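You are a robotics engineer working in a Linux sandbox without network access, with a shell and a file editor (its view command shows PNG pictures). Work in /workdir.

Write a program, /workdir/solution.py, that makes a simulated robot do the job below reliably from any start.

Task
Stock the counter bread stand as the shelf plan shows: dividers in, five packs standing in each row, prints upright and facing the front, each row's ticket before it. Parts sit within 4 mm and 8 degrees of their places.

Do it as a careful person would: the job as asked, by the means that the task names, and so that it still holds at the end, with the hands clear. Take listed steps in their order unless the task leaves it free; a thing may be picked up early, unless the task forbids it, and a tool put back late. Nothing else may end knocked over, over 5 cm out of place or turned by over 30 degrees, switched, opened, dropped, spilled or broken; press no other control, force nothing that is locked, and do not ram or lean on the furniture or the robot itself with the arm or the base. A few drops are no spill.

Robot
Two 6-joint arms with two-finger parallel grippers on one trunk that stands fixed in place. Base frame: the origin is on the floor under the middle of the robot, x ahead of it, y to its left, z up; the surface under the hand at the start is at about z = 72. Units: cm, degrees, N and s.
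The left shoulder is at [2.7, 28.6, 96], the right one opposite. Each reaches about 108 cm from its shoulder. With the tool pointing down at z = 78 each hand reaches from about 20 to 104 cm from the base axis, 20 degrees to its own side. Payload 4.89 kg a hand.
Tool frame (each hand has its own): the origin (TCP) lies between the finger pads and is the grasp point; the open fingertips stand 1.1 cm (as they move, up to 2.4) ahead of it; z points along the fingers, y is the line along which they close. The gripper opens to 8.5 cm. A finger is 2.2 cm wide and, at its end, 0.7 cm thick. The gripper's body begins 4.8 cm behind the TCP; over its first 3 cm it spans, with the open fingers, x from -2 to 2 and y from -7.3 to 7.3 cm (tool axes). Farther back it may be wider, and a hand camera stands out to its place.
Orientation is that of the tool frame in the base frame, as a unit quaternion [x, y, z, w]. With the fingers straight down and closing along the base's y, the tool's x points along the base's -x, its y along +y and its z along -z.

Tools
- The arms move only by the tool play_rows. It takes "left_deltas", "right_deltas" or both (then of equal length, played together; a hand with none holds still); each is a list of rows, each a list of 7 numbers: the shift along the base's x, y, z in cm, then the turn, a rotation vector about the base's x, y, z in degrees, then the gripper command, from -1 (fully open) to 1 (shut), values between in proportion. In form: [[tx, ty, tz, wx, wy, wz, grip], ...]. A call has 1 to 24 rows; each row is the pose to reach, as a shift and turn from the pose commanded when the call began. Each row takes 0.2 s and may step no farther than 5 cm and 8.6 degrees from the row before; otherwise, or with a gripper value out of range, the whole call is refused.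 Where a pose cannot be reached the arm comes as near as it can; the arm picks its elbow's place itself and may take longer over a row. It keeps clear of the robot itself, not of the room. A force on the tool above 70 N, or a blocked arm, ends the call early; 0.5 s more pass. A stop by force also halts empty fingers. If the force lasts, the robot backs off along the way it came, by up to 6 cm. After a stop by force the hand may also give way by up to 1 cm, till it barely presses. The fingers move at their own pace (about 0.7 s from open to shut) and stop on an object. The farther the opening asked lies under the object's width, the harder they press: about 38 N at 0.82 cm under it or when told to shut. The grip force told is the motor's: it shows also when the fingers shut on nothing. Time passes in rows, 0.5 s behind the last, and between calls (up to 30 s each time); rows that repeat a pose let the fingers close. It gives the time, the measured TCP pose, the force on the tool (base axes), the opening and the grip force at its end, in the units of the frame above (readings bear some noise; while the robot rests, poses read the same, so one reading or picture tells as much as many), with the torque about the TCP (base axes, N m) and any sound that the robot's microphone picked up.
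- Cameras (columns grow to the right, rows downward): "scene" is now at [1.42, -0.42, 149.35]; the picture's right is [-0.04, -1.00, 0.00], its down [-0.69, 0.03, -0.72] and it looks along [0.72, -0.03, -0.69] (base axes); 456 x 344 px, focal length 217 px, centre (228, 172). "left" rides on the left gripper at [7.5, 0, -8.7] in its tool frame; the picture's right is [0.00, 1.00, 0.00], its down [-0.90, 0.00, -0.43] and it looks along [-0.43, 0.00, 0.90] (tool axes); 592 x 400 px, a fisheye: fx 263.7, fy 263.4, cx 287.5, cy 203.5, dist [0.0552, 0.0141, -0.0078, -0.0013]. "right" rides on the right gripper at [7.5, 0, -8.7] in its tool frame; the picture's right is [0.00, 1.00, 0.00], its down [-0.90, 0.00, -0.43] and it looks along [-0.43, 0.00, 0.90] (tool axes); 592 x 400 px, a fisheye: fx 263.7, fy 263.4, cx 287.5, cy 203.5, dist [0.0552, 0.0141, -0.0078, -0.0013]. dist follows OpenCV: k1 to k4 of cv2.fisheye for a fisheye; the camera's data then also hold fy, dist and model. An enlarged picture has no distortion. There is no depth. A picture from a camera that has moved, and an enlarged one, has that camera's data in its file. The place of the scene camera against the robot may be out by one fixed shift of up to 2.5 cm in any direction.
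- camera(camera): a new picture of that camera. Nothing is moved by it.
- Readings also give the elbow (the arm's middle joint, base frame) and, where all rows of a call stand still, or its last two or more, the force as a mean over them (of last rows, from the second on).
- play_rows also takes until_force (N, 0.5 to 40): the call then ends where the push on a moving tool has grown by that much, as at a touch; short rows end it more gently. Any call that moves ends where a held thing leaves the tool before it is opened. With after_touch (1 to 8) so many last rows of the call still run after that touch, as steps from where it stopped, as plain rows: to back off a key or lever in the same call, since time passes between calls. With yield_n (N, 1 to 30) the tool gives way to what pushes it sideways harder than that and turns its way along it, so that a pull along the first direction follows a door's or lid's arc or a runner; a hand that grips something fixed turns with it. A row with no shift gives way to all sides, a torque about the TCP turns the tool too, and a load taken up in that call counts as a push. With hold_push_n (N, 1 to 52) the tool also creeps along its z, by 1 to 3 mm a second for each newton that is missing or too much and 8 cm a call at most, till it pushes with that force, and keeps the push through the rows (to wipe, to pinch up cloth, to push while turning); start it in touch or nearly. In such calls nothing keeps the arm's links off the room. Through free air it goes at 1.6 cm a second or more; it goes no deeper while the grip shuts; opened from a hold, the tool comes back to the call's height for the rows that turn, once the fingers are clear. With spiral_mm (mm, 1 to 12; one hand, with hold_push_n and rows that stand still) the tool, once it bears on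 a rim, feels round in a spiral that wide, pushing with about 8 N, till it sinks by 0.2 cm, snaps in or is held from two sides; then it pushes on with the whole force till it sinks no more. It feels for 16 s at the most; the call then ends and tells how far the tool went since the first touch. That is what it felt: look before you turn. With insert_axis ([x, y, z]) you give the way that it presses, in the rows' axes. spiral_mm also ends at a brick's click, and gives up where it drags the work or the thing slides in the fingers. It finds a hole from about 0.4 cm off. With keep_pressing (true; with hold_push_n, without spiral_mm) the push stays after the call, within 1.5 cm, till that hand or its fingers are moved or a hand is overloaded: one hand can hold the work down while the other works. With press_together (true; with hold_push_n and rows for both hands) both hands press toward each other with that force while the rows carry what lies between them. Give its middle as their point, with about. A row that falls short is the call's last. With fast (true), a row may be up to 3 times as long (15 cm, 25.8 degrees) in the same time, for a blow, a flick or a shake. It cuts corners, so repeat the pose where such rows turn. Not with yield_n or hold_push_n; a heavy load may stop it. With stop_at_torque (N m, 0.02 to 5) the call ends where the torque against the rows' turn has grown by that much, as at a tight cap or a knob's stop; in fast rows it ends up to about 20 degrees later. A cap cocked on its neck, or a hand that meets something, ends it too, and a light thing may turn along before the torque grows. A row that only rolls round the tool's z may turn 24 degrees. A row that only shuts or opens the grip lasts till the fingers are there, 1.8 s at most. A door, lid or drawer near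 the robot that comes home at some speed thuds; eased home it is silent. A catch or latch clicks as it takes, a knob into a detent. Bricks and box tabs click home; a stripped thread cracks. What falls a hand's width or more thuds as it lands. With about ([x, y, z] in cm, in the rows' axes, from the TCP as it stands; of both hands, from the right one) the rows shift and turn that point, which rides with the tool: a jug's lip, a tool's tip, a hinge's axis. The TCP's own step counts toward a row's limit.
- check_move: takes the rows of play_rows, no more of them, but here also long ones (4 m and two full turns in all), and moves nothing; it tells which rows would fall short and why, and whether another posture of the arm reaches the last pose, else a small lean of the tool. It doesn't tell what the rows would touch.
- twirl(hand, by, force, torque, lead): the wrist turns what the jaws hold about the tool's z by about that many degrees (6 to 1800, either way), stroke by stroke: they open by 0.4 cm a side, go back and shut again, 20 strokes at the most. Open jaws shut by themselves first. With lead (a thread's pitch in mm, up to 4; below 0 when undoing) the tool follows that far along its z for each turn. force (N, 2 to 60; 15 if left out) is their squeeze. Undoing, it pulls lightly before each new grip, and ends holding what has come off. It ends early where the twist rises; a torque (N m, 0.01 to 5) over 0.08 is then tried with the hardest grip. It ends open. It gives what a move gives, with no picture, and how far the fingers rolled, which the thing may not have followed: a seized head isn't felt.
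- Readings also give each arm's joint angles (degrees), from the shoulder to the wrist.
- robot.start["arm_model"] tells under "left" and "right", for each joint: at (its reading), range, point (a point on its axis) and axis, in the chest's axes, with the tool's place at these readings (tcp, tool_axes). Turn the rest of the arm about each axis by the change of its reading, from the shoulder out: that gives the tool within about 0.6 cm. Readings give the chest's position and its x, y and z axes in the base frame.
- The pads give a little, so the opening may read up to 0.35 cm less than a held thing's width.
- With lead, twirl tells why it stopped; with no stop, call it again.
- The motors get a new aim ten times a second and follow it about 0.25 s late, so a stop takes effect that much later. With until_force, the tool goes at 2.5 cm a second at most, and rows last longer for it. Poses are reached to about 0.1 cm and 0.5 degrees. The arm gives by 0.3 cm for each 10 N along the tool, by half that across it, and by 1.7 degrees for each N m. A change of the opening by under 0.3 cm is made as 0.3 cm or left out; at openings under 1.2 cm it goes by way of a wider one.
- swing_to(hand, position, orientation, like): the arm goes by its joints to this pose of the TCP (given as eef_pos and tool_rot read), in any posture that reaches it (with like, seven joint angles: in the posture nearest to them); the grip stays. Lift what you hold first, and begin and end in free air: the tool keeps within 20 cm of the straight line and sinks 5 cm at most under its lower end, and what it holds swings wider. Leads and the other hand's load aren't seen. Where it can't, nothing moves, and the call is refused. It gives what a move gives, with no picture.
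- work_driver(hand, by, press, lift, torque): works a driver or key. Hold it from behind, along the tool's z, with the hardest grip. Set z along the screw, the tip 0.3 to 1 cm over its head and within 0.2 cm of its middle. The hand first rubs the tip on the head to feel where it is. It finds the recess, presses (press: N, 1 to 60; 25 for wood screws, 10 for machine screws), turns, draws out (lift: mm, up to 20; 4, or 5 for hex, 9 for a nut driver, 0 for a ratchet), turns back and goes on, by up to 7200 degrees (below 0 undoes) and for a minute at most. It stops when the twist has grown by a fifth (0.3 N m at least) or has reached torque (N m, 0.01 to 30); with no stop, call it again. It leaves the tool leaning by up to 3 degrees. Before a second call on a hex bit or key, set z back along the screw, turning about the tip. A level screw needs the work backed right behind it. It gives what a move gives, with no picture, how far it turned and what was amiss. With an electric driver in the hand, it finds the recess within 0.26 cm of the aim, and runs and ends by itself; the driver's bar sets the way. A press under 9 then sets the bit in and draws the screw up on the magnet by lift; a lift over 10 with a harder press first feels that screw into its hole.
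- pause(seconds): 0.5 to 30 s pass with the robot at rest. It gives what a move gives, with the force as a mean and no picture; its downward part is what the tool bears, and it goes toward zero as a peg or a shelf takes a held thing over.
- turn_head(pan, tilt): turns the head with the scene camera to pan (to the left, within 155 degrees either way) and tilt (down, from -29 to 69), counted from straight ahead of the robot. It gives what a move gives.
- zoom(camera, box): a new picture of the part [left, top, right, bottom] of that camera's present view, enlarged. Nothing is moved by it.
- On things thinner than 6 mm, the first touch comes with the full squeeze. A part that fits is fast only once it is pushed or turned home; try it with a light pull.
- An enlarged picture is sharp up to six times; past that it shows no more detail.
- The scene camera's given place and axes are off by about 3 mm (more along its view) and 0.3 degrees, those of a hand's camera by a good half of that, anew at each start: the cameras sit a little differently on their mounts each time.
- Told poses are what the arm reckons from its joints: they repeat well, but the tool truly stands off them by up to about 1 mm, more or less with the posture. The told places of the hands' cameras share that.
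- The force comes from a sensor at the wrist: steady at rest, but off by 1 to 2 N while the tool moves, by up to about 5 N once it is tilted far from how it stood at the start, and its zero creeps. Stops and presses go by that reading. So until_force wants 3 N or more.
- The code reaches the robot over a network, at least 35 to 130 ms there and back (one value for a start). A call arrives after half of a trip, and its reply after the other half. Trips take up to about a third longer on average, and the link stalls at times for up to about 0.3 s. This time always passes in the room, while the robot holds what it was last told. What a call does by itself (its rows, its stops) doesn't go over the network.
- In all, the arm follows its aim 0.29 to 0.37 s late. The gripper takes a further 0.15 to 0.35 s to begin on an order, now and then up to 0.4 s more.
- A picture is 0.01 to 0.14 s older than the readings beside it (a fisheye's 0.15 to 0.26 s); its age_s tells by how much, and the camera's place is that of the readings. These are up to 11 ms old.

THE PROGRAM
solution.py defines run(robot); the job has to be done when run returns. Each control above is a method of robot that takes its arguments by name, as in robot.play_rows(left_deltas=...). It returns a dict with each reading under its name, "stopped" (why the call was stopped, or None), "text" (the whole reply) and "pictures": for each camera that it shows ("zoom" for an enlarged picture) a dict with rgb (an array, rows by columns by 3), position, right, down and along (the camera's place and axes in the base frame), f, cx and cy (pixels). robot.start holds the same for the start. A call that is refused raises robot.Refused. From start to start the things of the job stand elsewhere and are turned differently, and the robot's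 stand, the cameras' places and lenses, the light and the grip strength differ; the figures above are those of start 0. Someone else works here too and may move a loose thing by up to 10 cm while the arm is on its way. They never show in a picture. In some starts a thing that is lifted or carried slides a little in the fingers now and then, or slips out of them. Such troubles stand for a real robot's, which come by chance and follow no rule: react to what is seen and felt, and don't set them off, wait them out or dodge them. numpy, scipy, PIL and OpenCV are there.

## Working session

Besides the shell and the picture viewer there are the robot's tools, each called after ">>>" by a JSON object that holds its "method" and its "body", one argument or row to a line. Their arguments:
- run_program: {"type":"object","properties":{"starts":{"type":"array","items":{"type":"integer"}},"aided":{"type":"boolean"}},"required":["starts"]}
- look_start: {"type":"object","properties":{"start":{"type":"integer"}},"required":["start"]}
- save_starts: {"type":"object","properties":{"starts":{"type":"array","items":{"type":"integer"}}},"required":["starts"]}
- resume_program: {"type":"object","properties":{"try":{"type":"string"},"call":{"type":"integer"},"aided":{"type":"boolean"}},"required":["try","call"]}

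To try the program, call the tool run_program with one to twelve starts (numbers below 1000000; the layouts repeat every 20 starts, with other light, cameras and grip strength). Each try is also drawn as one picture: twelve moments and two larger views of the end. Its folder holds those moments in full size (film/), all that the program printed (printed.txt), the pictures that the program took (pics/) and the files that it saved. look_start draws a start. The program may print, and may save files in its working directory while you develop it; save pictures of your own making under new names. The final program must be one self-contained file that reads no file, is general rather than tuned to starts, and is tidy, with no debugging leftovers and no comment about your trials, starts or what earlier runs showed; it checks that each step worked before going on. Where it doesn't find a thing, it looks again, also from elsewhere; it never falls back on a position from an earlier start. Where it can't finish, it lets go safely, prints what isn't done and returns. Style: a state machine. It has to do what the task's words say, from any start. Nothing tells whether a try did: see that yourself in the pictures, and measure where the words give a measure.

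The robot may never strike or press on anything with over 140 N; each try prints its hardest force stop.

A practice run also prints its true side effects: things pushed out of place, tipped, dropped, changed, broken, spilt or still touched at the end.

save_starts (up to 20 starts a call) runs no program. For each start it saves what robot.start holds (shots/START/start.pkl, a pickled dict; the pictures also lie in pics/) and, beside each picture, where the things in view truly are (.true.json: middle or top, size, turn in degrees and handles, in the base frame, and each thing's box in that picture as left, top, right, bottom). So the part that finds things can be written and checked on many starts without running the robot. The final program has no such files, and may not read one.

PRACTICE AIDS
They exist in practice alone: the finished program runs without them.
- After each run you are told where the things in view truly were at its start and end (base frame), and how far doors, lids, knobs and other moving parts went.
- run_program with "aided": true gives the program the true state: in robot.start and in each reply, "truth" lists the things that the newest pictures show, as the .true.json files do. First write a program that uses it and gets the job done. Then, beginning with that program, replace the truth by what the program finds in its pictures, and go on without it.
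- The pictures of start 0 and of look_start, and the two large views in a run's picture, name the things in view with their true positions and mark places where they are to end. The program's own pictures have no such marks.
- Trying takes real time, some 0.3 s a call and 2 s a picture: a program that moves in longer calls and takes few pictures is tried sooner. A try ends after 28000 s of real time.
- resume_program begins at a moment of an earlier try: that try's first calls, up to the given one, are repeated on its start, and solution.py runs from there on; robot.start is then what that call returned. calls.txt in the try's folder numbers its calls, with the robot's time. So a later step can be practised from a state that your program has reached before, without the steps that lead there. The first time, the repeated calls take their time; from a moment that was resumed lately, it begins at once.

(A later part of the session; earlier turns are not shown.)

View /tmp/m.png

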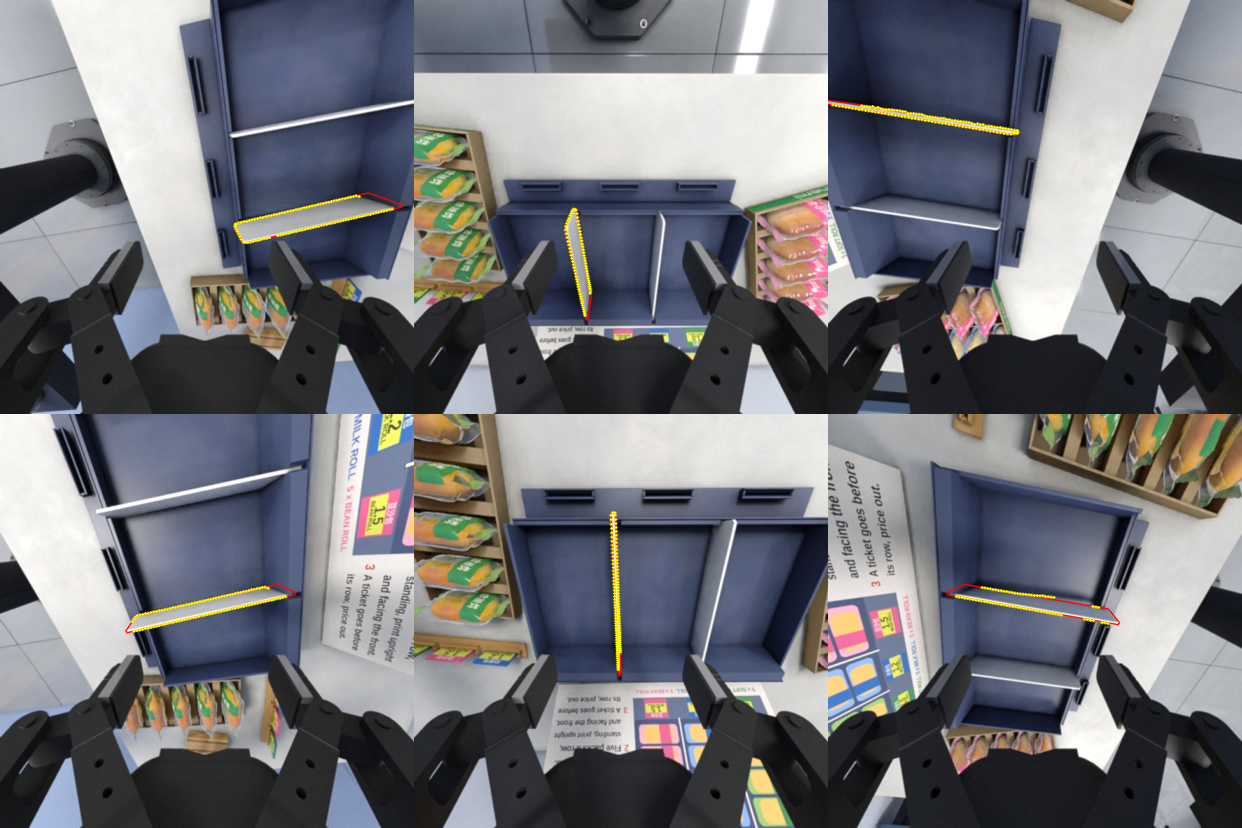

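```bash
cd /workdir/dev && ls && wc -l src/* && cat t114.py && cat x17.py && diff -r src bak/src065
```

```text
all.png
b.sh
bak
c.py
dump.py
e.sh
e1.py
e10.py
e11.py
e12.py
e13.py
e14.py
e15.py
e2.py
e3.py
e4.py
e5.py
e6.py
e7.py
e8.py
e9.py
ed.py
ends.py
ep.py
f.sh
g.py
h.py
k.py
kin.py
last.py
lib0.py
m.png
mk.sh
mont.py
p.py
q.py
r.sh
s.py
seq.py
slips.py
src
summ.py
t1.py
t10.py
t100.py
t101.py
t102.py
t103.py
t104.py
t105.py
t106.py
t107.py
t108.py
t109.py
t11.py
t110.py
t111.py
t112.py
t113.py
t114.py
t12.py
t13.py
t14.py
t15.py
t16.py
t17.py
t18.py
t19.py
t2.py
t20.py
t21.py
t22.py
t23.py
t24.py
t25.py
t26.py
t27.py
t28.py
t29.py
t3.py
t30.py
t31.py
t32.py
t33.py
t34.py
t35.py
t36.py
t37.py
t38.py
t39.py
t4.py
t40.py
t41.py
t42.py
t43.py
t44.py
t45.py
t46.py
t47.py
t48.py
t49.py
t5.py
t50.py
t51.py
t52.py
t53.py
t54.py
t55.py
t56.py
t57.py
t58.py
t59.py
t6.py
t60.py
t61.py
t62.py
t63.py
t64.py
t65.py
t66.py
t67.py
t68.py
t69.py
t7.py
t70.py
t71.py
t72.py
t73.py
t74.py
t75.py
t8.py
t80.py
t81.py
t82.py
t83.py
t84.py
t9.py
t90.py
t91.py
t92.py
t93.py
t94.py
t95.py
t96.py
t97.py
t98.py
t99.py
tri.py
v.py
w.py
x1.py
x10.py
x11.py
x12.py
x13.py
x14.py
x15.py
x16.py
x17.py
x2.py
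x3.py
x4.py
x5.py
x6.py
x7.py
x8.py
x9.py
x_base.py
x_drop.py
z_log.py
    93 src/a_base.py
   153 src/b_shapes.py
   327 src/c_vision.py
   246 src/d_hand.py
   312 src/e_parts.py
    94 src/f_cameras.py
   813 src/g_job.py
  2038 total
exec(open('/workdir/dev/h.py').read())
D=Divider();ims=[]
def in_slot(views,seat,screens):
    guesses=[seat@nose_down(*way)@turn(x=roll) for way in((0,0,0),(-5.8,-1,0),(15,0.3,5.6)) for roll in(-8,8)]
    return [fit(D.skin.shapes,views,g,[1,0.5,1,8,5,2],screens,reaches=FAR) for g in guesses]
for run in ['066_start112','042_start14','042_start7','039_start80','038_start5','042_start3']:
    R=Run(run);I=[i for i in range(len(R.v)) if any(x[0]=='part' and x[1][0]=='divider' for x in R.notes(i)) and R.v[i][8] in('trace','true_up','find')][:10 if run[:3]=='066' else 3]
    for i in I:
        V=[R.view(j) for j in(i-2,i-1,i)];S=V[0].stand;t=time.time()
        F=in_slot(V,S@shift(1.9,-6.3,4.9),[(S,*b) for b in STAND_BOXES]);f=best_first(F)[0]
        print(run,i,np.round([x.share for x in F],2),untwist(inverse(S)@f.pose).round(1),'%.1fs'%(time.time()-t))
        if run[:3]=='066' and i in(10,16): ims+=[overlay(v,[(D.skin.shapes[0],f.pose)],.7,[(S,*b) for b in STAND_BOXES]) for v in V]
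mont(ims,3)
_tasks=Counter.tasks
Counter.tasks=lambda s:_tasks(s)[:2]
_tu=Job.true_up
def _true_up(self):
    _tu(self);c=self.counter;c.placed.append(self.todo.pop(0));self.use(self.hands[1])
    for spot in ((-13,0),(1,-6.3),(-11,-25),(14,-1),(0,30)):
        for g in (16,38): _w('   spot',spot,g);self.look_round(apply(c.stand,(*spot,3)),g)
    self.last_seen=[apply(c.stand,(1,-6.3,3))]
    return self.trace
Job.true_up=_true_up
diff -r src/e_parts.py bak/src065/e_parts.py
95c95
<     skin, least_evidence, stray_glances = BlankSkin(half), 30, [16, 38]
---
>     skin, least_evidence, stray_glances = BlankSkin(half), 30, [16]
diff -r src/g_job.py bak/src065/g_job.py
681d680
<         self.hand.go(shift(z=max(1 - self.height_over(self.part.entry), 0)) @ self.hand.pose, 1)
683a683
>         self.hand.go(shift(z=max(1 - self.height_over(self.part.entry), 0)) @ self.hand.pose, 1)
```

```bash
cd /workdir/dev && cat src/g_job.py
```

```text
# ---------------------------------------------------------------- what is known of the counter

# seat: the part's pose in the stand's axes.
Task = collections.namedtuple("Task", "part seat")
# A part's way in one grip. in_the_air: seat is then a pose in the base frame; aside, touches: see Planner.through.
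Leg = collections.namedtuple("Leg", "cost hand grip seat in_the_air aside touches", defaults=[False, 0.0, 0])

COUNTER = np.array([(x, y, TABLE_Z + z) for x, z in ((EDGE_X, 0), (118, 28)) for y in (-72, 66)])
SWEEP = [np.array([x, y * way, TABLE_Z + 3]) for x, way in ((65, 1), (90, -1)) for y in (-50, -25, 0, 25, 50)]
MEETING_Z = TABLE_Z + 30
MEETINGS = [shift(68, 0, MEETING_Z) @ turn(z=yaw) @ turn(x=roll)
            for yaw in range(0, 360, 15) for roll in (0, -20, 20, -45, 45)]


class GiveUp(Exception):
    pass


class Counter:
    """The stand with the parts that are in it, and the shelf plan behind it."""

    def __init__(self):
        self.stand = self.plan = self.order = None
        self.placed = []

    def stand_sightings(self, view):
        guesses = headed_all_ways(view.spots("slate", TABLE_Z + 3, 25), shift(z=-3), 15)
        fits = search([STAND], view, guesses, 15, [3, 3, 1.5, 0, 0, 8])
        return [shift(z=TABLE_Z - pose[2, 3]) @ pose for pose in distinct(fits, 0.55, 10)]

    def read_plan(self, view):
        """Finds the card, and reads the rows' colours off it from left to right."""
        label = shift(z=-4.3) @ PLAN_LEAN @ shift(y=-PLAN_COLUMNS[1])
        guesses = [shift(*spot) @ turn(z=angle) @ label
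                   for spot in view.spots("yellow", TABLE_Z + 4.4, 8) for angle in range(-45, 46, 15)]
        for card in distinct(search(PLAN, view, guesses, 6, [3, 3, 0.3, 0, 0, 10]), 0.65, 0)[:1]:
            stripes = [apply(card, [(0, y + 1.1, z) for z in range(9, 24)]) for y in PLAN_COLUMNS]
            order = [max(COLOURS, key=lambda colour: view.painted(colour, stripe)) for stripe in stripes]
            if len(set(order)) == 3:
                self.plan, self.order = card, order
        return self.plan is not None

    def plan_boxes(self):
        return [] if self.plan is None else [(self.plan, *PLAN_BOX)]

    def part_boxes(self, margin=0.0, but=None):
        return [task.part.box(self.stand @ task.seat, margin) for task in self.placed if task is not but]

    def stand_boxes(self):
        return [(self.stand, *box) for box in STAND_BOXES]

    def obstacles(self, pack_margin=0.0):
        return [*self.plan_boxes(), *self.stand_boxes(), *self.part_boxes()[:2], *self.part_boxes(pack_margin)[2:]]

    def in_stand(self, pose):
        return count_inside(pose[:3, 3], [(self.stand, (-14, -19, 0), (13, 19, 14))]) > 0

    def over(self, part, seat, offset):
        """A part's pose this far, in the stand's axes, off where it is set down in a seat."""
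        seat = part.as_set_down(seat)
        place = shift(*seat[:3, 3])
        return self.stand @ place @ offset @ inverse(place) @ seat

    def way_in(self, part, seat):
        """The poses that a hand has to allow for when it brings a part into a seat."""
        offsets = [shift(z=1.5) @ part.entry, *(offset for offset, _ in part.way_down)]
        leant = [offset @ turn(y=-part.play_in_hand[4]) for offset in offsets]
        return [self.over(part, seat, offset) for offset in (np.eye(4), *offsets, *leant)]

    def fit_stand(self, view, guess, spread, screens=()):
        """Fits the stand's outline together with the slots, or the dividers in them."""
        dividers = [task for task in self.placed if isinstance(task.part, Divider)]
        shapes = [STAND, *(Shape("white edge", [apply(seat, part.shapes[0].faces[0])]) for part, seat in dividers)]
        hidden = [*screens, *((guess, *box) for box in SIDE_BOXES * (len(dividers) == 2)),
                  *(task.part.box(guess @ task.seat, (0.3, 0, 0)) for task in self.placed[2:])]
        return fit(shapes + [SLOTS] * (len(dividers) < 2), [view], guess, spread, hidden)

    def disturbed(self, task, views):
        part, seat = task.part, self.stand @ task.seat
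        found = fit(part.shapes, views, seat, part.play_in_seat, self.stand_boxes() + self.part_boxes(-0.3, task))
        return found.share < 0.3 or not near(levelled(seat), levelled(found.pose), 0.65, 5.5)

    def is_foremost(self, task):
        return all(part is not task.part or seat[0, 3] >= task.seat[0, 3] for part, seat in self.placed)

    def tasks(self):
        """The job in the plan's order. The middle row comes last, so that packs can change hands in it."""
        divider, packs = Divider(), [Pack(colour) for colour in self.order]
        return ([Task(divider, shift(1.9, y, 4.9)) for y in SLOT_Y]
                + [Task(packs[row], shift(8.78 - 3.65 * place, ROW_Y[row], 5.7) @ turn(y=15))
                   for row in (0, 2, 1) for place in range(5)]
                + [Task(Ticket(colour), shift(-12.25, y, 3.0)) for colour, y in zip(self.order, ROW_Y)])

    def stops(self, part):
        """Free seats where a part can be left for another hand or grip."""
        def count(y):
            return sum(isinstance(task.part, type(part)) and abs(task.seat[1, 3] - y) < 3 for task in self.placed)

        if isinstance(part, Pack):
            return [shift(-6.5, y, 5.7) for y in ROW_Y if count(y) < 4]
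        if isinstance(part, Ticket):
            return [shift(-12.25, y, 3.0) @ turn(z=yaw) for y in ROW_Y if not count(y) for yaw in (0, 180)]
        return []


def raised(tool, distance):
    """The tool drawn upward in the plane of its pads."""
    return shift(*(distance * frame(UP, tool[:3, 1])[:3, 0])) @ tool


def cheapest(legs):
    return min([Leg(np.inf, None, None, None), *legs], key=lambda leg: leg.cost)


class Planner:
    """Finds the easiest way to bring a part to its seat: straight, by way of a stop, or from hand to hand."""

    def __init__(self, counter, hands, task):
        part = self.part = task.part
        self.hands, self.obstacles, self.cores = hands, counter.obstacles(), counter.obstacles((0, -0.9, -0.4))
        self.offer = functools.cache(self.offer)

        def legs_into(seat):
            return [Leg(cost, *hold, seat) for hold, cost in self.holds(counter.way_in(part, seat), part.grips).items()]

        straight = [leg for symmetry in part.symmetries for leg in legs_into(task.seat @ symmetry)]
        self.legs = list(straight)
        for legs in map(legs_into, counter.stops(part)):
            onward = self.joined({(leg.hand, leg.grip): leg.cost for leg in legs}, straight)
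            self.legs += [leg._replace(cost=leg.cost + 3 + onward.cost) for leg in legs]

    def holds(self, poses, grips, stray=False):
        """What it costs to hold the part in all these poses, for each hand and grip that can.

        For a stray part a hand may come close to the counter and to the packs' seams."""
        costs, (obstacles, clearance) = {}, (self.cores, 0.6) if stray else (self.obstacles, 3.5)
        for grip in grips:
            tools, corners = [pose @ grip.pose for pose in poses], gripper_corners(grip.width + self.part.let_go)
            corners, slant = np.array([apply(tool, corners) for tool in tools]), angle_between(tools[0][:3, 2], -UP)
            if slant > 60 or corners[..., 2].min() < TABLE_Z + clearance or count_inside(corners, obstacles):
                continue
            for hand in self.hands:
                spare = hand.arm.spare(shift(z=max(TRAVEL_Z - tools[0][2, 3], 8)) @ tools[0], *tools)
                if spare > 0.4:
                    across = abs(tools[0][1, 3] - hand.arm.base[1])
                    costs[hand, grip] = grip.cost / 2 + slant / 30 + max(0.0, 1 - spare / 2) + across / 100
        return costs

    @staticmethod
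    def joined(holds, legs):
        """The cheapest of the legs that begin with one of the holds."""
        return cheapest(leg._replace(cost=leg.cost + holds.get((leg.hand, leg.grip), np.inf)) for leg in legs)

    def first_leg(self, source, crowd, failures):
        """The leg that takes the part up, if possible by a grip that hasn't failed yet.

        A stray part has a crowd of points round it."""
        part, pose, stray, legs = self.part, self.part.as_gripped(source), crowd is not None, []
        for (hand, grip), cost in self.holds([pose], part.stray_grips(pose) if stray else part.grips, stray).items():
            onward = [self.offer(hand, grip)] if grip in part.edge_grips else self.legs
            leg = self.joined({(hand, grip): cost + 2 * failures[grip]}, onward)
            legs += self.through(crowd, leg, pose) if stray and leg.cost < np.inf else [leg]
        return cheapest(legs)

    @staticmethod
    def through(crowd, leg, pose):
        """The leg with the fingers coming down in the middle or a little aside, charged for the points they touch.

        Beside a hard, flat part the fingertips may stop on what it lies on."""
        grip, slack = leg.grip, 0.5 * (not leg.grip.soft)
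        tool = raised(pose @ grip.pose, slack)
        jaws = (tool, (-1.2, -grip.width / 2, -3), (1.2, grip.width / 2, tip_reach(grip.width) - 1))
        pinched = count_inside(crowd, [jaws, *gripper_boxes(tool, grip.width)])
        for aside in np.array([0, -0.5, 0.5]) * (grip.ajar - grip.width - slack):
            touches = (pinched + 2 * count_inside(crowd, hand_boxes(tool @ shift(y=aside), grip.ajar))) / 3
            if touches < 120:
                yield leg._replace(cost=leg.cost + touches / 6 + abs(aside), aside=aside, touches=touches)

    def way_out(self, source, crowd, tried):
        """The hand that drags a stray part into the open, its pose with the fingertips in the part, and the shift.

        The more spots have been tried in vain, the more it seeks room, and the less it minds the distance."""
        def overlap(points, pose, depth=0.15):
            return count_inside(points, [part.box(pose, np.where(part.half > part.half.min(), -depth, 0.05))])

        part, least, best = self.part, np.inf, (None, None, None)
        top = part.body(source)[:, 2].max() - source[2, 3]
        walls = np.concatenate([filled(*box) for box in self.obstacles])
        walls, crowd = walls[walls[:, 2] > source[2, 3] - min(top, 0.5)], crowd[crowd[:, 2] > source[2, 3] - top]
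        for angle in range(0, 360, 15):
            spot = frame(source[:3, part.half.argmax()], UP, source[:3, 3]) @ turn(z=angle) @ shift(x=-part.half[2] / 2)
            holds = {hold: cost + count_inside(crowd, gripper_boxes(shift(z=top) @ spot @ hold[1].pose, 0.0)) / 6
                     for hold, cost in self.holds([shift(z=top) @ spot], FINGERTIPS, True).items()}
            bumps = 0
            for distance in (1, 2, 3, 5, 8, 12, 16) if holds else ():
                way, (hand, grip) = shift(*(distance * spot[:3, 0])), min(holds, key=holds.get)
                moved = part.as_gripped(way @ source)
                if overlap(walls, moved, 0.9) > overlap(walls, source, 0.9) + 8:
                    break
                bumps += overlap(crowd, moved) / 40 + overlap(walls, moved) / 10
                cost = holds[hand, grip] + distance / 2 + bumps + max(EDGE_X + 7 - moved[0, 3], 0)
                cost += 5 * sum(np.linalg.norm(moved[:3, 3] - other) < 1.5 for other in tried)
                if cost < least:
                    leg = self.first_leg(moved, crowd, collections.Counter())
                    tightness = leg.touches / 2 + part.cramped(moved, crowd) / 120 + 15 * (leg.cost == np.inf)
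                    cost += min(leg.cost, 20) + (1 + len(tried)) * tightness
                if cost < least:
                    least, best = cost, (hand, spot @ grip.pose, way)
        return best

    def offer(self, hand, grip):
        """The leg that ends with the part held out to the other hand."""
        inward, grips = (1, -1.2 * np.sign(hand.arm.base[1]), -0.1), self.grips_beside(grip)
        offers = [Leg(8 + angle_between((pose @ grip.pose)[:3, 2], inward) / 12, hand, grip, pose, True)
                  for pose in MEETINGS]
        return cheapest(leg._replace(cost=leg.cost + self.take_over(leg, grips).cost)
                        for leg in offers if leg.cost < 11.5 and hand.arm.spare(leg.seat @ grip.pose) > 2)

    def grips_beside(self, first):
        """The grips by which a second hand can take the part without touching the first."""
        body = np.concatenate([filled(pose, np.subtract(low, 0.35), np.add(high, 0.35))
                               for pose, low, high in hand_boxes(first.pose, first.width)])
        return [grip for grip in self.part.grips if not count_inside(body, hand_boxes(grip.pose, grip.ajar))]

    def take_over(self, offer, grips):
        """The leg by which the other hand takes what is held out."""
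        return self.joined(self.holds([offer.seat], grips), [leg for leg in self.legs if leg.hand is not offer.hand])


# ---------------------------------------------------------------- the state machine

class Job:
    """Each state is a method that does one step, checks it and returns the next state."""

    VISITS = 20

    def __init__(self, robot):
        self.link = Link(robot)
        self.hands = [Hand(self.link, side) for side in ("left", "right")]
        self.cameras = {hand: HandCamera(hand) for hand in self.hands}
        self.scene = SceneCamera(self.link)
        self.counter = Counter()
        self.todo, self.undone, self.disturbed = [], [], []
        self.repairs_left = 4
        self.visits, self.failures = collections.Counter(), collections.Counter()   # of states, of grips; per task
        self.overview = None                          # the newest view of the whole counter
        self.loose = collections.defaultdict(list)    # the poses of the parts to take, the next one first
        self.last_seen = []                           # spots at which to look first
        self.left_behind = collections.defaultdict(list)   # spots where a part was lost or let lie
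        self.dragged_to = []                          # spots to which the part was to be dragged
        self.seen = None                              # the pose of a part that was set down or traced
        self.crowd = None                             # points in the things round it, if it was traced
        self.hand, self.leg = self.hands[0], None     # the hand over the counter, and what is planned for the part
        self.held = self.taken_at = None              # the part's pose in the tool's axes; the tool's when taking it up
        self.probe = np.eye(4)                        # a shift of the seat, found by touch or by probing

    def run(self):
        state = self.prepare
        while state:
            self.visits[state] += 1
            try:
                if self.visits[state] > self.VISITS:
                    raise GiveUp(f"the step '{state.__name__}' does not succeed")
                state = state()
            except (GiveUp, self.link.robot.Refused) as reason:
                print(f"Trouble: {reason}.")
< truncated lines 267-517 >
...ed(poses[0]) @ self.leg.grip.pose, 8)
        if self.use(self.leg.hand).travel(hover, self.leg.grip.ajar):
            self.failures[self.leg.grip] += 1
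            return self.approach
        return self.aim if self.crowd is None else self.grasp

    def drag(self):
        """Rests the shut fingers lightly on a fallen part, and draws it along."""
        hand, tool, way = self.planner().way_out(self.loose[self.part][0], self.crowd, self.dragged_to)
        if hand is None or self.use(hand).travel(raised(tool, 10), 0.0):
            return self.approach
        self.last_seen = [(way @ self.loose[self.part].pop(0))[:3, 3]]
        self.dragged_to += self.last_seen
        hand.go(raised(tool, 4.5), 1.5)
        hand.feel(raised(tool, -1), 0.1)
        note("drag", self.leg.cost, self.leg.touches, way[:2, 3], (hand.pose - tool)[2, 3])
        hand.play([hand.pose] * 4 + hand.line(hand.pose, way @ hand.pose, 0.2), hold_push_n=3)
        note("dragged", hand.force, (hand.pose - tool)[:3, 3])
        hand.go(raised(hand.pose, 8), 1.5)
        return self.trace

    def aim(self):
        """Looks again, and goes on only if the part is right under the fingers."""
        (source, *others), view = self.loose[self.part], self.look()
        if self.counter.in_stand(source):
            found = fit(self.part.shapes, [view], source, self.part.play_in_seat)
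            seen = [found.pose, *others] if found.share > 0.4 else []
        else:
            seen = self.loose_parts(view, source)
        self.loose[self.part], self.last_seen = seen, [source[:3, 3]]
        if not seen:
            return self.trace
        note("part", self.part.name, 1, seen[0])
        return self.grasp if near(levelled(seen[0]), levelled(source), 1.5, 6) else self.approach

    def grasp(self):
        source = self.loose[self.part].pop(0)
        self.last_seen = [source[:3, 3]]
        if not self.seize(self.leg, self.part.as_gripped(source)):
            return self.trace
        self.taken_at = self.hand.pose
        return self.carry

    def carry(self):
        hand, leg = self.use(self.leg.hand), self.leg
        hand.go(shift(z=3) @ hand.pose, 1)
        goal, height = (leg.seat @ inverse(self.held), MEETING_Z) if leg.in_the_air else (self.lookout(), TRAVEL_Z)
        stopped = self.holding() and hand.travel(goal, height=height)
        if not self.holding():
            return self.lost
        if stopped:
            return self.carry
        return self.check_offer if leg.in_the_air else self.align

    def check_offer(self):
        """The other hand looks at the print on what is held out; if that is askew, it is held out anew."""
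        giver, part, seen = self.leg, self.part, self.leg.seat
        self.hand = next(hand for hand in self.hands if hand is not giver.hand)
        patience = self.visits[self.check_offer]
        if not isinstance(part, Divider):
            views, found = self.look_round(seen[:3, 3], part.stray_glances[0])
            if found.share > max(part.least_evidence, 14) and apart(found.pose, seen)[0] < 8:
                seen = found.pose
            seen = part.right_way_up(seen, views) if views else seen
        if self.holding() and not near(seen, giver.seat, 0.6 + patience / 5, 10 + 5 * patience):
            held = inverse(giver.hand.pose) @ seen
            leg = self.planner().offer(giver.hand, dataclasses.replace(giver.grip, pose=inverse(held)))
            if leg.cost < np.inf:
                self.leg, self.held = leg, held
                return self.carry
        return self.take_over if self.holding() else self.lost

    def take_over(self):
        giver, planner = self.leg, self.planner()
        taker = planner.take_over(giver, planner.grips_beside(giver.grip))
        if taker.hand.travel(raised(giver.seat @ taker.grip.pose, 8), taker.grip.ajar):
            return self.check_offer
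        if not self.seize(taker, giver.seat):
            return self.check_offer
        giver.hand.grip(giver.grip.ajar)
        giver.hand.go(giver.hand.pose @ shift(z=-10), 1)
        giver.hand.park()
        return self.carry

    def align(self):
        """Measures the stand, and the part in the fingers, in one picture."""
        view, tool = self.look(WIDEST if isinstance(self.part, Divider) else WIDE), self.hand.pose
        if self.measure_stand(view, [self.part.box(tool @ self.held, 0.4)]) < 0.45 and not self.visits[self.survey]:
            return self.survey
        found = self.part.fit_in_hand(view, tool @ self.held)
        note("part", self.part.name, found.share, found.pose)
        if found.share > 0.3:
            self.held = inverse(tool) @ found.pose
        return self.revise if self.skew(self.leg.grip) > 10 else self.enter

    def revise(self):
        """A part that has rolled in the fingers goes the way that suits this grip, or else the floor levels it."""
        planner, seat = self.planner(), self.leg.seat
        leg = planner.joined({(self.hand, grip): self.skew(grip) / 3 for grip in self.part.grips}, planner.legs)
        self.leg = leg if leg.cost < 20 else self.leg
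        note("revised", leg.cost, self.skew(self.leg.grip), self.leg.seat[:3, 3])
        if self.skew(self.leg.grip) > 10:
            self.held = inverse(self.leg.grip.pose)
        return self.enter if near(self.leg.seat, seat, 0.1, 1) else self.carry

    def enter(self):
        """Brings the part to just over its seat."""
        hand, part = self.hand, self.part
        self.probe = part.probes[self.visits[self.back_out] % len(part.probes)]
        entry = self.tool_for(part.entry)
        if hand.follow([(shift(z=max(self.height_over(part.entry), 0)) @ entry, 2), (entry, 1.5)]):
            return self.back_out
        return self.perch if isinstance(part, Divider) else self.insert

    def perch(self):
        """Stands a divider in its slots with its nose on the front wall, and grips it anew in case it has slid.

        If the slots then press it sideways, the hand is off their middle."""
        hand, grip, perch = self.hand, self.leg.grip, self.part.perch
        hand.go(self.tool_for(shift(z=1) @ perch), 0.4, until_force=5)
        short = hand.feel(self.tool_for(shift(z=-0.7) @ perch), 0.15)
        note("sag", self.height_over(perch), hand.force)
        if not 0 < short < 2.2:
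            return self.back_out
        hand.grip(grip.ajar)
        self.held = inverse(grip.pose) @ twist(untwist(grip.pose @ self.held) * [0, 1, 0, 1, 0, 1])
        hand.go(self.tool_for(perch), 0.4, until_force=5)
        unloaded = hand.force
        hand.close(grip)
        self.probe = shift(y=GIVE * (hand.force - unloaded) @ self.counter.stand[:3, 1]) @ self.probe
        note("sides", self.probe[1, 3], 0)
        return self.feel_wall

    def feel_wall(self):
        """Lifts the divider a little and backs it up to the stand's back wall, till it gets no farther."""
        start, wall, beyond = (self.tool_for(nose_down(5, x, 5.0)) for x in (-0.7, 0, 1.3))
        if self.hand.go(start, 0.7):
            return self.back_out
        if self.hand.feel(beyond, 0.06) > 1.3:
            self.hand.feel(beyond, 0.06)
        felt = (self.hand.pose - wall)[:3, 3] @ self.counter.stand[:3, 0]
        note("wall", felt, self.hand.force)
        self.probe = shift(x=felt - 0.04) @ self.probe
        return self.insert if self.holding() else self.lost

    def insert(self):
        part = self.part
        self.hand.follow([(self.tool_for(pose), step) for pose, step in part.way_down], until_force=part.push)
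        note("in", (self.hand.pose - self.tool_for(np.eye(4)))[:3, 3], self.hand.force)
        height = self.height_over(np.eye(4))
        if self.holding() and height < 0.6 + part.leeway * min(self.visits[self.back_out], 2):
            return self.release
        return self.feel_slot if self.holding() and height < 1.6 and isinstance(part, Ticket) else self.back_out

    def feel_slot(self):
        """A ticket that stands on its holder's rim feels round for the slot."""
        self.hand.play([self.hand.pose] * 2, hold_push_n=6, spiral_mm=4, insert_axis=[0, 0, -1])
        off = (self.hand.pose - self.tool_for(np.eye(4)))[:3, 3] @ self.counter.stand[:3, :3]
        note("in", off, self.hand.force)
        self.probe = shift(*off[:2]) @ self.probe
        return self.release if self.holding() and off[2] < 0.45 else self.back_out

    def back_out(self):
        """The part has caught on something: it is lifted, and brought up again."""
        self.hand.go(shift(z=max(1 - self.height_over(self.part.entry), 0)) @ self.hand.pose, 1)
        if not self.holding():
            return self.lost
        return self.show if isinstance(self.part, Divider) else self.carry

    def show(self):
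        """Turns a divider's face to the scene camera, with the dark stand behind it, to see how it is held."""
        hand, grip, part = self.hand, self.leg.grip, self.part
        hand.travel(self.crosswise(shift(*self.counter.stand[:3, 3]) @ shift(x=-13, z=17)))
        meant = hand.pose @ inverse(grip.pose)
        view = self.scene.look(filled(*part.box(meant, 4)), hand_boxes(hand.pose, hand.opening))
        slip = part.slip(view, meant)
        note("shown", 0, slip)
        self.held = inverse(grip.pose) @ shift(*slip[:3])
        return self.level if abs(slip[4]) > 5 and self.visits[self.level] < 4 and self.holding() else self.carry

    def level(self):
        """Rights a tipped divider in the fingers by pressing its low end on the floor of the free rows."""
        tool = self.crosswise(self.counter.stand @ shift(-4, SLOT_Y[1], 4.4))
        if not self.hand.travel(shift(z=8) @ tool):
            self.hand.go(tool, 0.35, until_force=12)
        return self.show

    def release(self):
        hand, part = self.hand, self.part
        upright, self.held = self.tool_for(np.eye(4)), None
        hand.grip(self.leg.grip.width + part.let_go)
        hand.follow([(shift(z=lift) @ upright, step) for lift, step in ((1.7, 0.35), (3.8, 0.7), (9, 2))])
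        return self.verify

    def verify(self):
        """Looks at what was set down; at a ticket from the front, to see that it is level and the right way up."""
        part, stand = self.part, self.counter.stand
        place = part.as_set_down(self.leg.seat)
        spots = [apply(stand, place[:3, 3])] if isinstance(part, Ticket) else []
        view = next(self.views_of(spots, 27, part.glance, heading(stand)), None)
        if not self.measure_part(place, view):
            return self.trace
        if view and part.lacks_lettering(self.seen, view):
            self.seen, self.crowd = self.seen @ turn(x=180), self.crowd_round(self.seen, [view])
        return self.judge

    def judge(self):
        """A part that is not in its seat is taken up again; a pack in its seat has to lean like its fellows."""
        if not self.part.is_in(self.counter.stand @ self.task.seat, self.seen):
            self.loose[self.part].insert(0, self.seen)
            return self.approach
        if isinstance(self.part, Pack) and not 9 < roll_and_lean(self.seen)[1] < 21.5 and self.visits[self.lean] < 3:
            return self.lean
        return self.tick_off

    def lean(self):
        """With the shut fingers, tips an upright pack back, or pushes in the foot of one that slouches."""
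        hand, grip, stand = self.use(self.leg.hand), self.leg.grip, self.counter.stand
        middle = shift(*self.seen[:3, 3]) @ turn(z=heading(stand))

        def at(x, z):
            return middle @ shift(x, 0, z) @ grip.pose

        if roll_and_lean(self.seen)[1] < 15:
            height, end = 1.5, 0.3 * self.visits[self.lean] - 1.75
        else:
            height, end = -0.5, (inverse(middle) @ stand @ self.task.seat)[0, 3] - 2.6
        hand.travel(at(-3.2, 8), 0.0)
        hand.go(at(-3.2, 3.5), 1)
        hand.follow([(at(-3.2, height), 0.5), (at(end, height), 0.25)], until_force=4)
        hand.follow([(at(end - 0.4, height + 0.5), 0.5), (at(end + 1.4, 9), 2)])
        hand.grip(grip.ajar)
        return self.judge if self.measure_part(self.task.seat) else self.trace

    def tick_off(self):
        done = self.todo.pop(0)
        self.counter.placed.append(done)
        self.begin_task()
        return self.choose if self.todo and isinstance(self.part, type(done.part)) else self.inspect

    def lost(self):
        """The part has left the fingers."""
        self.held, self.last_seen = None, [np.append(self.leg.hand.pose[:2, 3], TABLE_Z + 3)]
        self.left_behind[self.part] += self.last_seen
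        self.use(self.leg.hand)
        return self.trace

    def trace(self):
        """Looks for the part in any posture near where it was last."""
        return self.judge if self.traced(self.last_seen) else self.find

    def give_up(self):
        """Puts back what is held, and goes on without this kind of part if the rest can do without it."""
        if self.held is not None:
            hand = self.use(self.leg.hand)
            hand.travel(shift(z=8) @ self.taken_at)
            hand.go(self.taken_at, 0.4, until_force=4)
            hand.grip(self.leg.grip.ajar)
            self.held = None
        dropped = [task for task in self.todo if task.part is self.part or isinstance(self.part, Divider)]
        self.undone += dropped
        self.todo = self.todo[len(dropped):]
        self.begin_task()
        return self.choose

    def inspect(self):
        """Looks over the packs. One that was disturbed after it had been placed is seen to again if it can be had."""
        counter = self.counter
        packs = [task for task in counter.placed if isinstance(task.part, Pack)]
        spots = [apply(counter.stand, (-3, y, 5)) for y in SLOT_Y if packs]
        views = list(self.views_of(spots, 27, 25, heading(counter.stand)))
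        if views:
            self.measure_stand(views[-1])
            self.disturbed = [task for task in packs if counter.disturbed(task, views)]
            note("disturbed", [(task.part.name, task.seat[0, 3]) for task in self.disturbed])
        task = next(filter(counter.is_foremost, self.disturbed), None)
        if task is None or not self.repairs_left:
            return self.choose if self.todo else self.finish
        counter.placed = [other for other in counter.placed if other is not task]
        self.todo, self.disturbed, self.repairs_left = [task, *self.todo], [], self.repairs_left - 1
        self.begin_task()
        return self.revisit

    def revisit(self):
        """Hovers over a part as if it had just been set down."""
        leg = self.leg = cheapest(self.planner().legs)
        if leg.cost == np.inf:
            raise GiveUp(f"no hand reaches the disturbed {self.part.name}")
        tool = self.counter.over(self.part, leg.seat, shift(z=9)) @ leg.grip.pose
        return self.revisit if self.use(leg.hand).travel(tool, leg.grip.ajar) else self.verify

    def finish(self):
        self.hand.park()


def run(robot):
    Job(robot).run()
```

```bash
cd /workdir/dev && sed -n 262,520p src/g_job.py
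```

```text
                if self.visits[state] > self.VISITS:
                    raise GiveUp(f"the step '{state.__name__}' does not succeed")
                state = state()
            except (GiveUp, self.link.robot.Refused) as reason:
                print(f"Trouble: {reason}.")
                way_out = {self.give_up: self.finish, self.finish: None}
                state = way_out.get(state, self.give_up if self.todo else self.finish)
        undone = [task.part.name for task in self.disturbed + self.undone + self.todo]
        undone += [] if self.counter.order else ["the whole job"]
        print(f"Not done: {', '.join(undone)}." if undone else "The stand is stocked.")

    # -- helpers

    @property
    def task(self):
        return self.todo[0]

    @property
    def part(self):
        return self.task.part

    def begin_task(self):
        self.visits.clear()
        self.failures.clear()
        self.crowd, self.last_seen, self.dragged_to = None, [], []

    def planner(self):
        return Planner(self.counter, self.hands, self.task)

    def use(self, hand):
        """Only one hand works over the counter at a time."""
        if hand is not self.hand:
            self.hand.park()
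            self.hand = hand
        return hand

    def look(self, box=None):
        return self.cameras[self.hand].look(box)

    def views_of(self, spots, distance, glance=13, yaw=0):
        """One view after the other of the spots, each from the free hand on its side."""
        free = [hand for hand in self.hands if self.held is None or hand is not self.leg.hand]
        for index, spot in enumerate(spots):
            if any(np.linalg.norm(spot - other) < 5 for other in spots[:index]):
                continue
            for hand in sorted(free, key=lambda hand: abs(hand.arm.base[1] - spot[1]) - 20 * (hand is self.hand)):
                pose = hand.viewpoint(spot, distance, glance, yaw)
                if pose is not None and not self.use(hand).travel(pose, FULL_OPENING):
                    yield self.look()
                    break

    def look_over_counter(self):
        self.hand.park()
        self.overview = self.scene.look(COUNTER, self.counter.plan_boxes())
        return self.overview

    def loose_parts(self, view, expected=None):
        """The parts of the present kind that are not in their seats. A file of packs goes on beyond the view."""
        view.screens += self.counter.part_boxes(0.2)
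        poses = [pose for pose in self.part.sightings(view, expected)
                 if not count_inside(pose[:3, 3], self.counter.part_boxes(0.3) + self.counter.plan_boxes())]
        while isinstance(self.part, Pack) and 0 < len(poses) < sum(task.part is self.part for task in self.todo):
            poses.append(levelled(poses[-1]) @ shift(x=CARTON_PITCH) @ turn(y=15))
        return poses

    def look_round(self, spot, glance):
        """Views of a spot from three sides, and the likeliest pose of the part in them, whatever its posture."""
        part, counter = self.part, self.counter
        views = [view for yaw in (-100, 0, 100) for view in self.views_of([spot], 28, glance, yaw)]
        if len(views) < 2:
            return views, Fit(shift(*spot), 0.0)
        known = [(other.skin, counter.stand @ seat) for other, seat in counter.placed]
        found = locate(part.skin, views, strewn(spot, 12), known + [(part.skin, pose) for pose in self.loose[part]])
        note("part", part.name, found.share, found.pose)
        return views, found

    def traced(self, spots):
        """Looks round one spot after the other till the part shows. What shows far off a spot gets a closer look."""
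        part = self.part
        for spot, glance in itertools.product(spots, part.stray_glances):
            views, found = self.look_round(spot, glance)
            if found.share > 0.75 * part.least_evidence and np.linalg.norm(found.pose[:2, 3] - spot[:2]) > 8:
                views, found = self.look_round(found.pose[:3, 3], glance)
            if found.share > part.least_evidence:
                self.seen, self.last_seen = part.right_way_up(found.pose, views), [found.pose[:3, 3]]
                self.crowd = self.crowd_round(self.seen, views)
                return True
        return False

    def crowd_round(self, pose, views):
        """Points in the things that stand round a part; the hard, thin ones count several times."""
        def gap(points):
            return (np.abs(apply(inverse(pose), points)) - self.part.half).max(1)

        counter, kinds, view = self.counter, dict.fromkeys(task.part for task in self.todo), views[len(views) // 2]
        bodies = [kind.body(other) for kind in kinds
                  for other in self.loose[kind] or kind.sightings(view) if apart(other, pose)[0] > 3]
        bodies += [part.body(counter.stand @ seat) for part, seat in counter.placed]
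        points = np.concatenate([woodwork(views, pose[:3, 3]), *bodies])
        hard = counter.plan_boxes() + 2 * counter.stand_boxes() + 2 * counter.part_boxes()[:2]
        points = np.concatenate([points[gap(points) > 0], *(filled(*box) for box in hard)])
        return points[gap(points) < 22]

    def holding(self):
        return self.leg.hand.holds(self.leg.grip)

    def skew(self, grip):
        """How far the held part is turned from where this grip would have it."""
        return angle_between(grip.pose[1, :3], self.held[:3, 1])

    def seize(self, leg, pose):
        """Goes down over a part and closes the fingers on it. If they don't hold it, they come up again."""
        hand, grip = leg.hand, leg.grip
        pose = pose @ shift(*(leg.aside * grip.pose[:3, 1]))
        tool = pose @ grip.pose
        short = np.inf if hand.go(raised(tool, 4.5), 1.5) else hand.feel(tool, 0.15)
        if short < 0.9:
            if short:
                short += 0.15
                hand.go(raised(tool, short))
            hand.close(grip)
            note("seize", short, hand.opening, hand.squeeze, hand.force)
            if hand.holds(grip):
                self.leg, self.held = leg, inverse(raised(tool, short)) @ pose
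                return True
            hand.grip(grip.ajar)
        hand.go(raised(tool, 8), 2)
        self.failures[grip] += 1
        return False

    def measure_stand(self, view, screens=(), guess=None):
        """Tells what share of the stand the view shows where it was, or near a guess; a good fit updates its pose."""
        guess = self.counter.stand if guess is None else guess
        found = self.counter.fit_stand(view, guess, [0.3, 0.3, 0.04, 0, 0, 0.6], screens)
        note("stand", found.share, found.pose)
        if found.share > 0.6:
            self.counter.stand = shift(z=TABLE_Z - found.pose[2, 3]) @ found.pose
        return found.share

    def measure_part(self, place, view=None):
        """Measures the part's pose near a place in the stand; False if it doesn't show there."""
        part, counter, view = self.part, self.counter, view or self.look()
        self.measure_stand(view, [part.box(counter.stand @ place, (1, 0, 0))])
        found = fit(part.shapes, [view], counter.stand @ place, part.play_in_seat, counter.stand_boxes())
        note("part", part.name, found.share, found.pose)
        self.seen, self.crowd, self.last_seen = found.pose, None, [found.pose[:3, 3]]
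        return found.share > part.least_share

    def tool_for(self, offset):
        """The tool's pose that has the held part this far off its seat, in the stand's axes."""
        return self.counter.over(self.part, self.leg.seat, self.probe @ offset) @ inverse(self.held)

    def lookout(self):
        """Beside the seat and over everything, with the camera between the slots or straight over a divider."""
        stand, over = self.counter.stand, self.tool_for(shift(z=14.4 - self.leg.seat[2, 3]))
        camera = inverse(stand) @ over @ CAMERA_ON_TOOL
        for y in [0] if isinstance(self.part, Divider) else sorted(SLOT_Y, key=lambda y: abs(y - camera[1, 3])):
            pose = shift(*((y - camera[1, 3]) * stand[:3, 1])) @ over
            if abs(y + 25 * camera[1, 2]) < 18 and self.hand.arm.spare(pose) > 0.5 and self.hand.passes(pose):
                return pose
        return over

    def crosswise(self, place):
        """The tool's pose that has the held part at a place, turned a quarter one way or the other."""
        tools = [place @ turn(z=yaw) @ inverse(self.held) for yaw in (-90, 90)]
        return max(tools, key=lambda tool: min(self.hand.arm.spare(tool), 3) - apart(self.hand.pose, tool)[1] / 180)

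    def height_over(self, offset):
        return (self.hand.pose - self.tool_for(offset))[2, 3]

    # -- states

    def prepare(self):
        for hand in self.hands:
            self.cameras[hand].calibrate()
            hand.park()
        return self.survey

    def survey(self):
        """Finds the stand where it was, with the scene camera or with a hand's, and measures it from close by."""
        counter, overview = self.counter, self.look_over_counter()
        sightings = map(counter.stand_sightings, itertools.chain([overview], self.views_of(SWEEP[:5], 45)))
        former = [] if counter.stand is None else [counter.stand]
        for rough in itertools.chain(former, itertools.chain.from_iterable(sightings)):
            for view in self.views_of([rough[:3, 3]], 36):
                slid = slide(STAND, view, rough, 14).pose
                nearer = fit([STAND], [view], slid, [2, 2, 0.1, 0, 0, 3], reaches=FAR).pose
                if any(self.measure_stand(view, guess=guess) > 0.6 for guess in (*former, nearer)):
                    self.scene.calibrate(overview, counter.stand)
                    return self.choose if counter.order else self.read_plan
        raise GiveUp("the stand is not to be found")

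    def read_plan(self):
        counter = self.counter
        views = itertools.chain([self.overview], self.views_of([spot + (10, 0, 8) for spot in SWEEP[5:]], 45, 60))
        if not any(map(counter.read_plan, views)):
            raise GiveUp("the shelf plan is not to be found")
        for hand in self.hands:
            hand.tall_things = counter.plan_boxes()
        self.todo = counter.tasks()
        self.begin_task()
        return self.true_up

    def true_up(self):
        for hand in sorted(self.hands, key=lambda hand: hand is not self.hand):
            self.cameras[self.use(hand)].true_up(self.counter.stand)
        return self.choose

    def choose(self):
        if not self.todo:
            return self.inspect
        if self.held is not None:
            return self.carry
        return self.approach if self.loose[self.part] else self.find

    def find(self):
        """Has a hand look where the part was last, where the scene camera gives a clue, and at last all over."""
        again, self.crowd = self.visits[self.find] > 1, None
        if again:
            self.look_over_counter()
        self.overview.screens = self.counter.plan_boxes() + self.counter.part_boxes(0.5)
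        spots = self.last_seen + self.left_behind[self.part][:2] + self.part.clues(self.overview)
        for group in (spots, SWEEP) if again else (spots,):
            for view in self.views_of(group, 27, self.part.glance):
                self.loose[self.part] = self.loose_parts(view)
                if self.loose[self.part]:
                    return self.approach
            if again and self.traced(group):
                return self.judge
        if again:
            raise GiveUp(f"a {self.part.name} is not to be found")
        return self.find

    def approach(self):
        """Picks a hand and a grip, and hovers over the part.

        One that has fallen into a tight spot is dragged out; one that can't be had waits till its fellows are gone."""
        poses, failures = self.loose[self.part], sum(self.failures.values())
        self.leg = self.planner().first_leg(poses[0], self.crowd, self.failures)
        fallen = self.crowd is not None and self.leg.grip not in self.part.grips
        tight = fallen and self.visits[self.drag] < failures + 3 * (self.leg.cost == np.inf or self.leg.touches > 4)
        waits = isinstance(self.part, Divider) if tight else self.leg.cost == np.inf or failures > 2
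        if waits and len(poses) > 1 and not self.counter.in_stand(poses[0]):
            self.left_behind[self.part].insert(0, poses.pop(0)[:3, 3])
            self.failures.clear()
            self.crowd = None
            return self.approach
        if tight:
            return self.drag
        if self.leg.cost == np.inf:
            if self.crowd is not None:
                raise GiveUp(f"no hand can bring the {self.part.name} to its place")
            self.last_seen = [poses.pop(0)[:3, 3]]
            return self.trace
        note("leg", self.leg.hand.side, (self.part.grips + self.part.edge_grips).index(self.leg.grip), self.leg.cost, self.leg.aside, self.leg.touches, len(poses))
        hover = raised(self.part.as_gripped(poses[0]) @ self.leg.grip.pose, 8)
        if self.use(self.leg.hand).travel(hover, self.leg.grip.ajar):
            self.failures[self.leg.grip] += 1
            return self.approach
```

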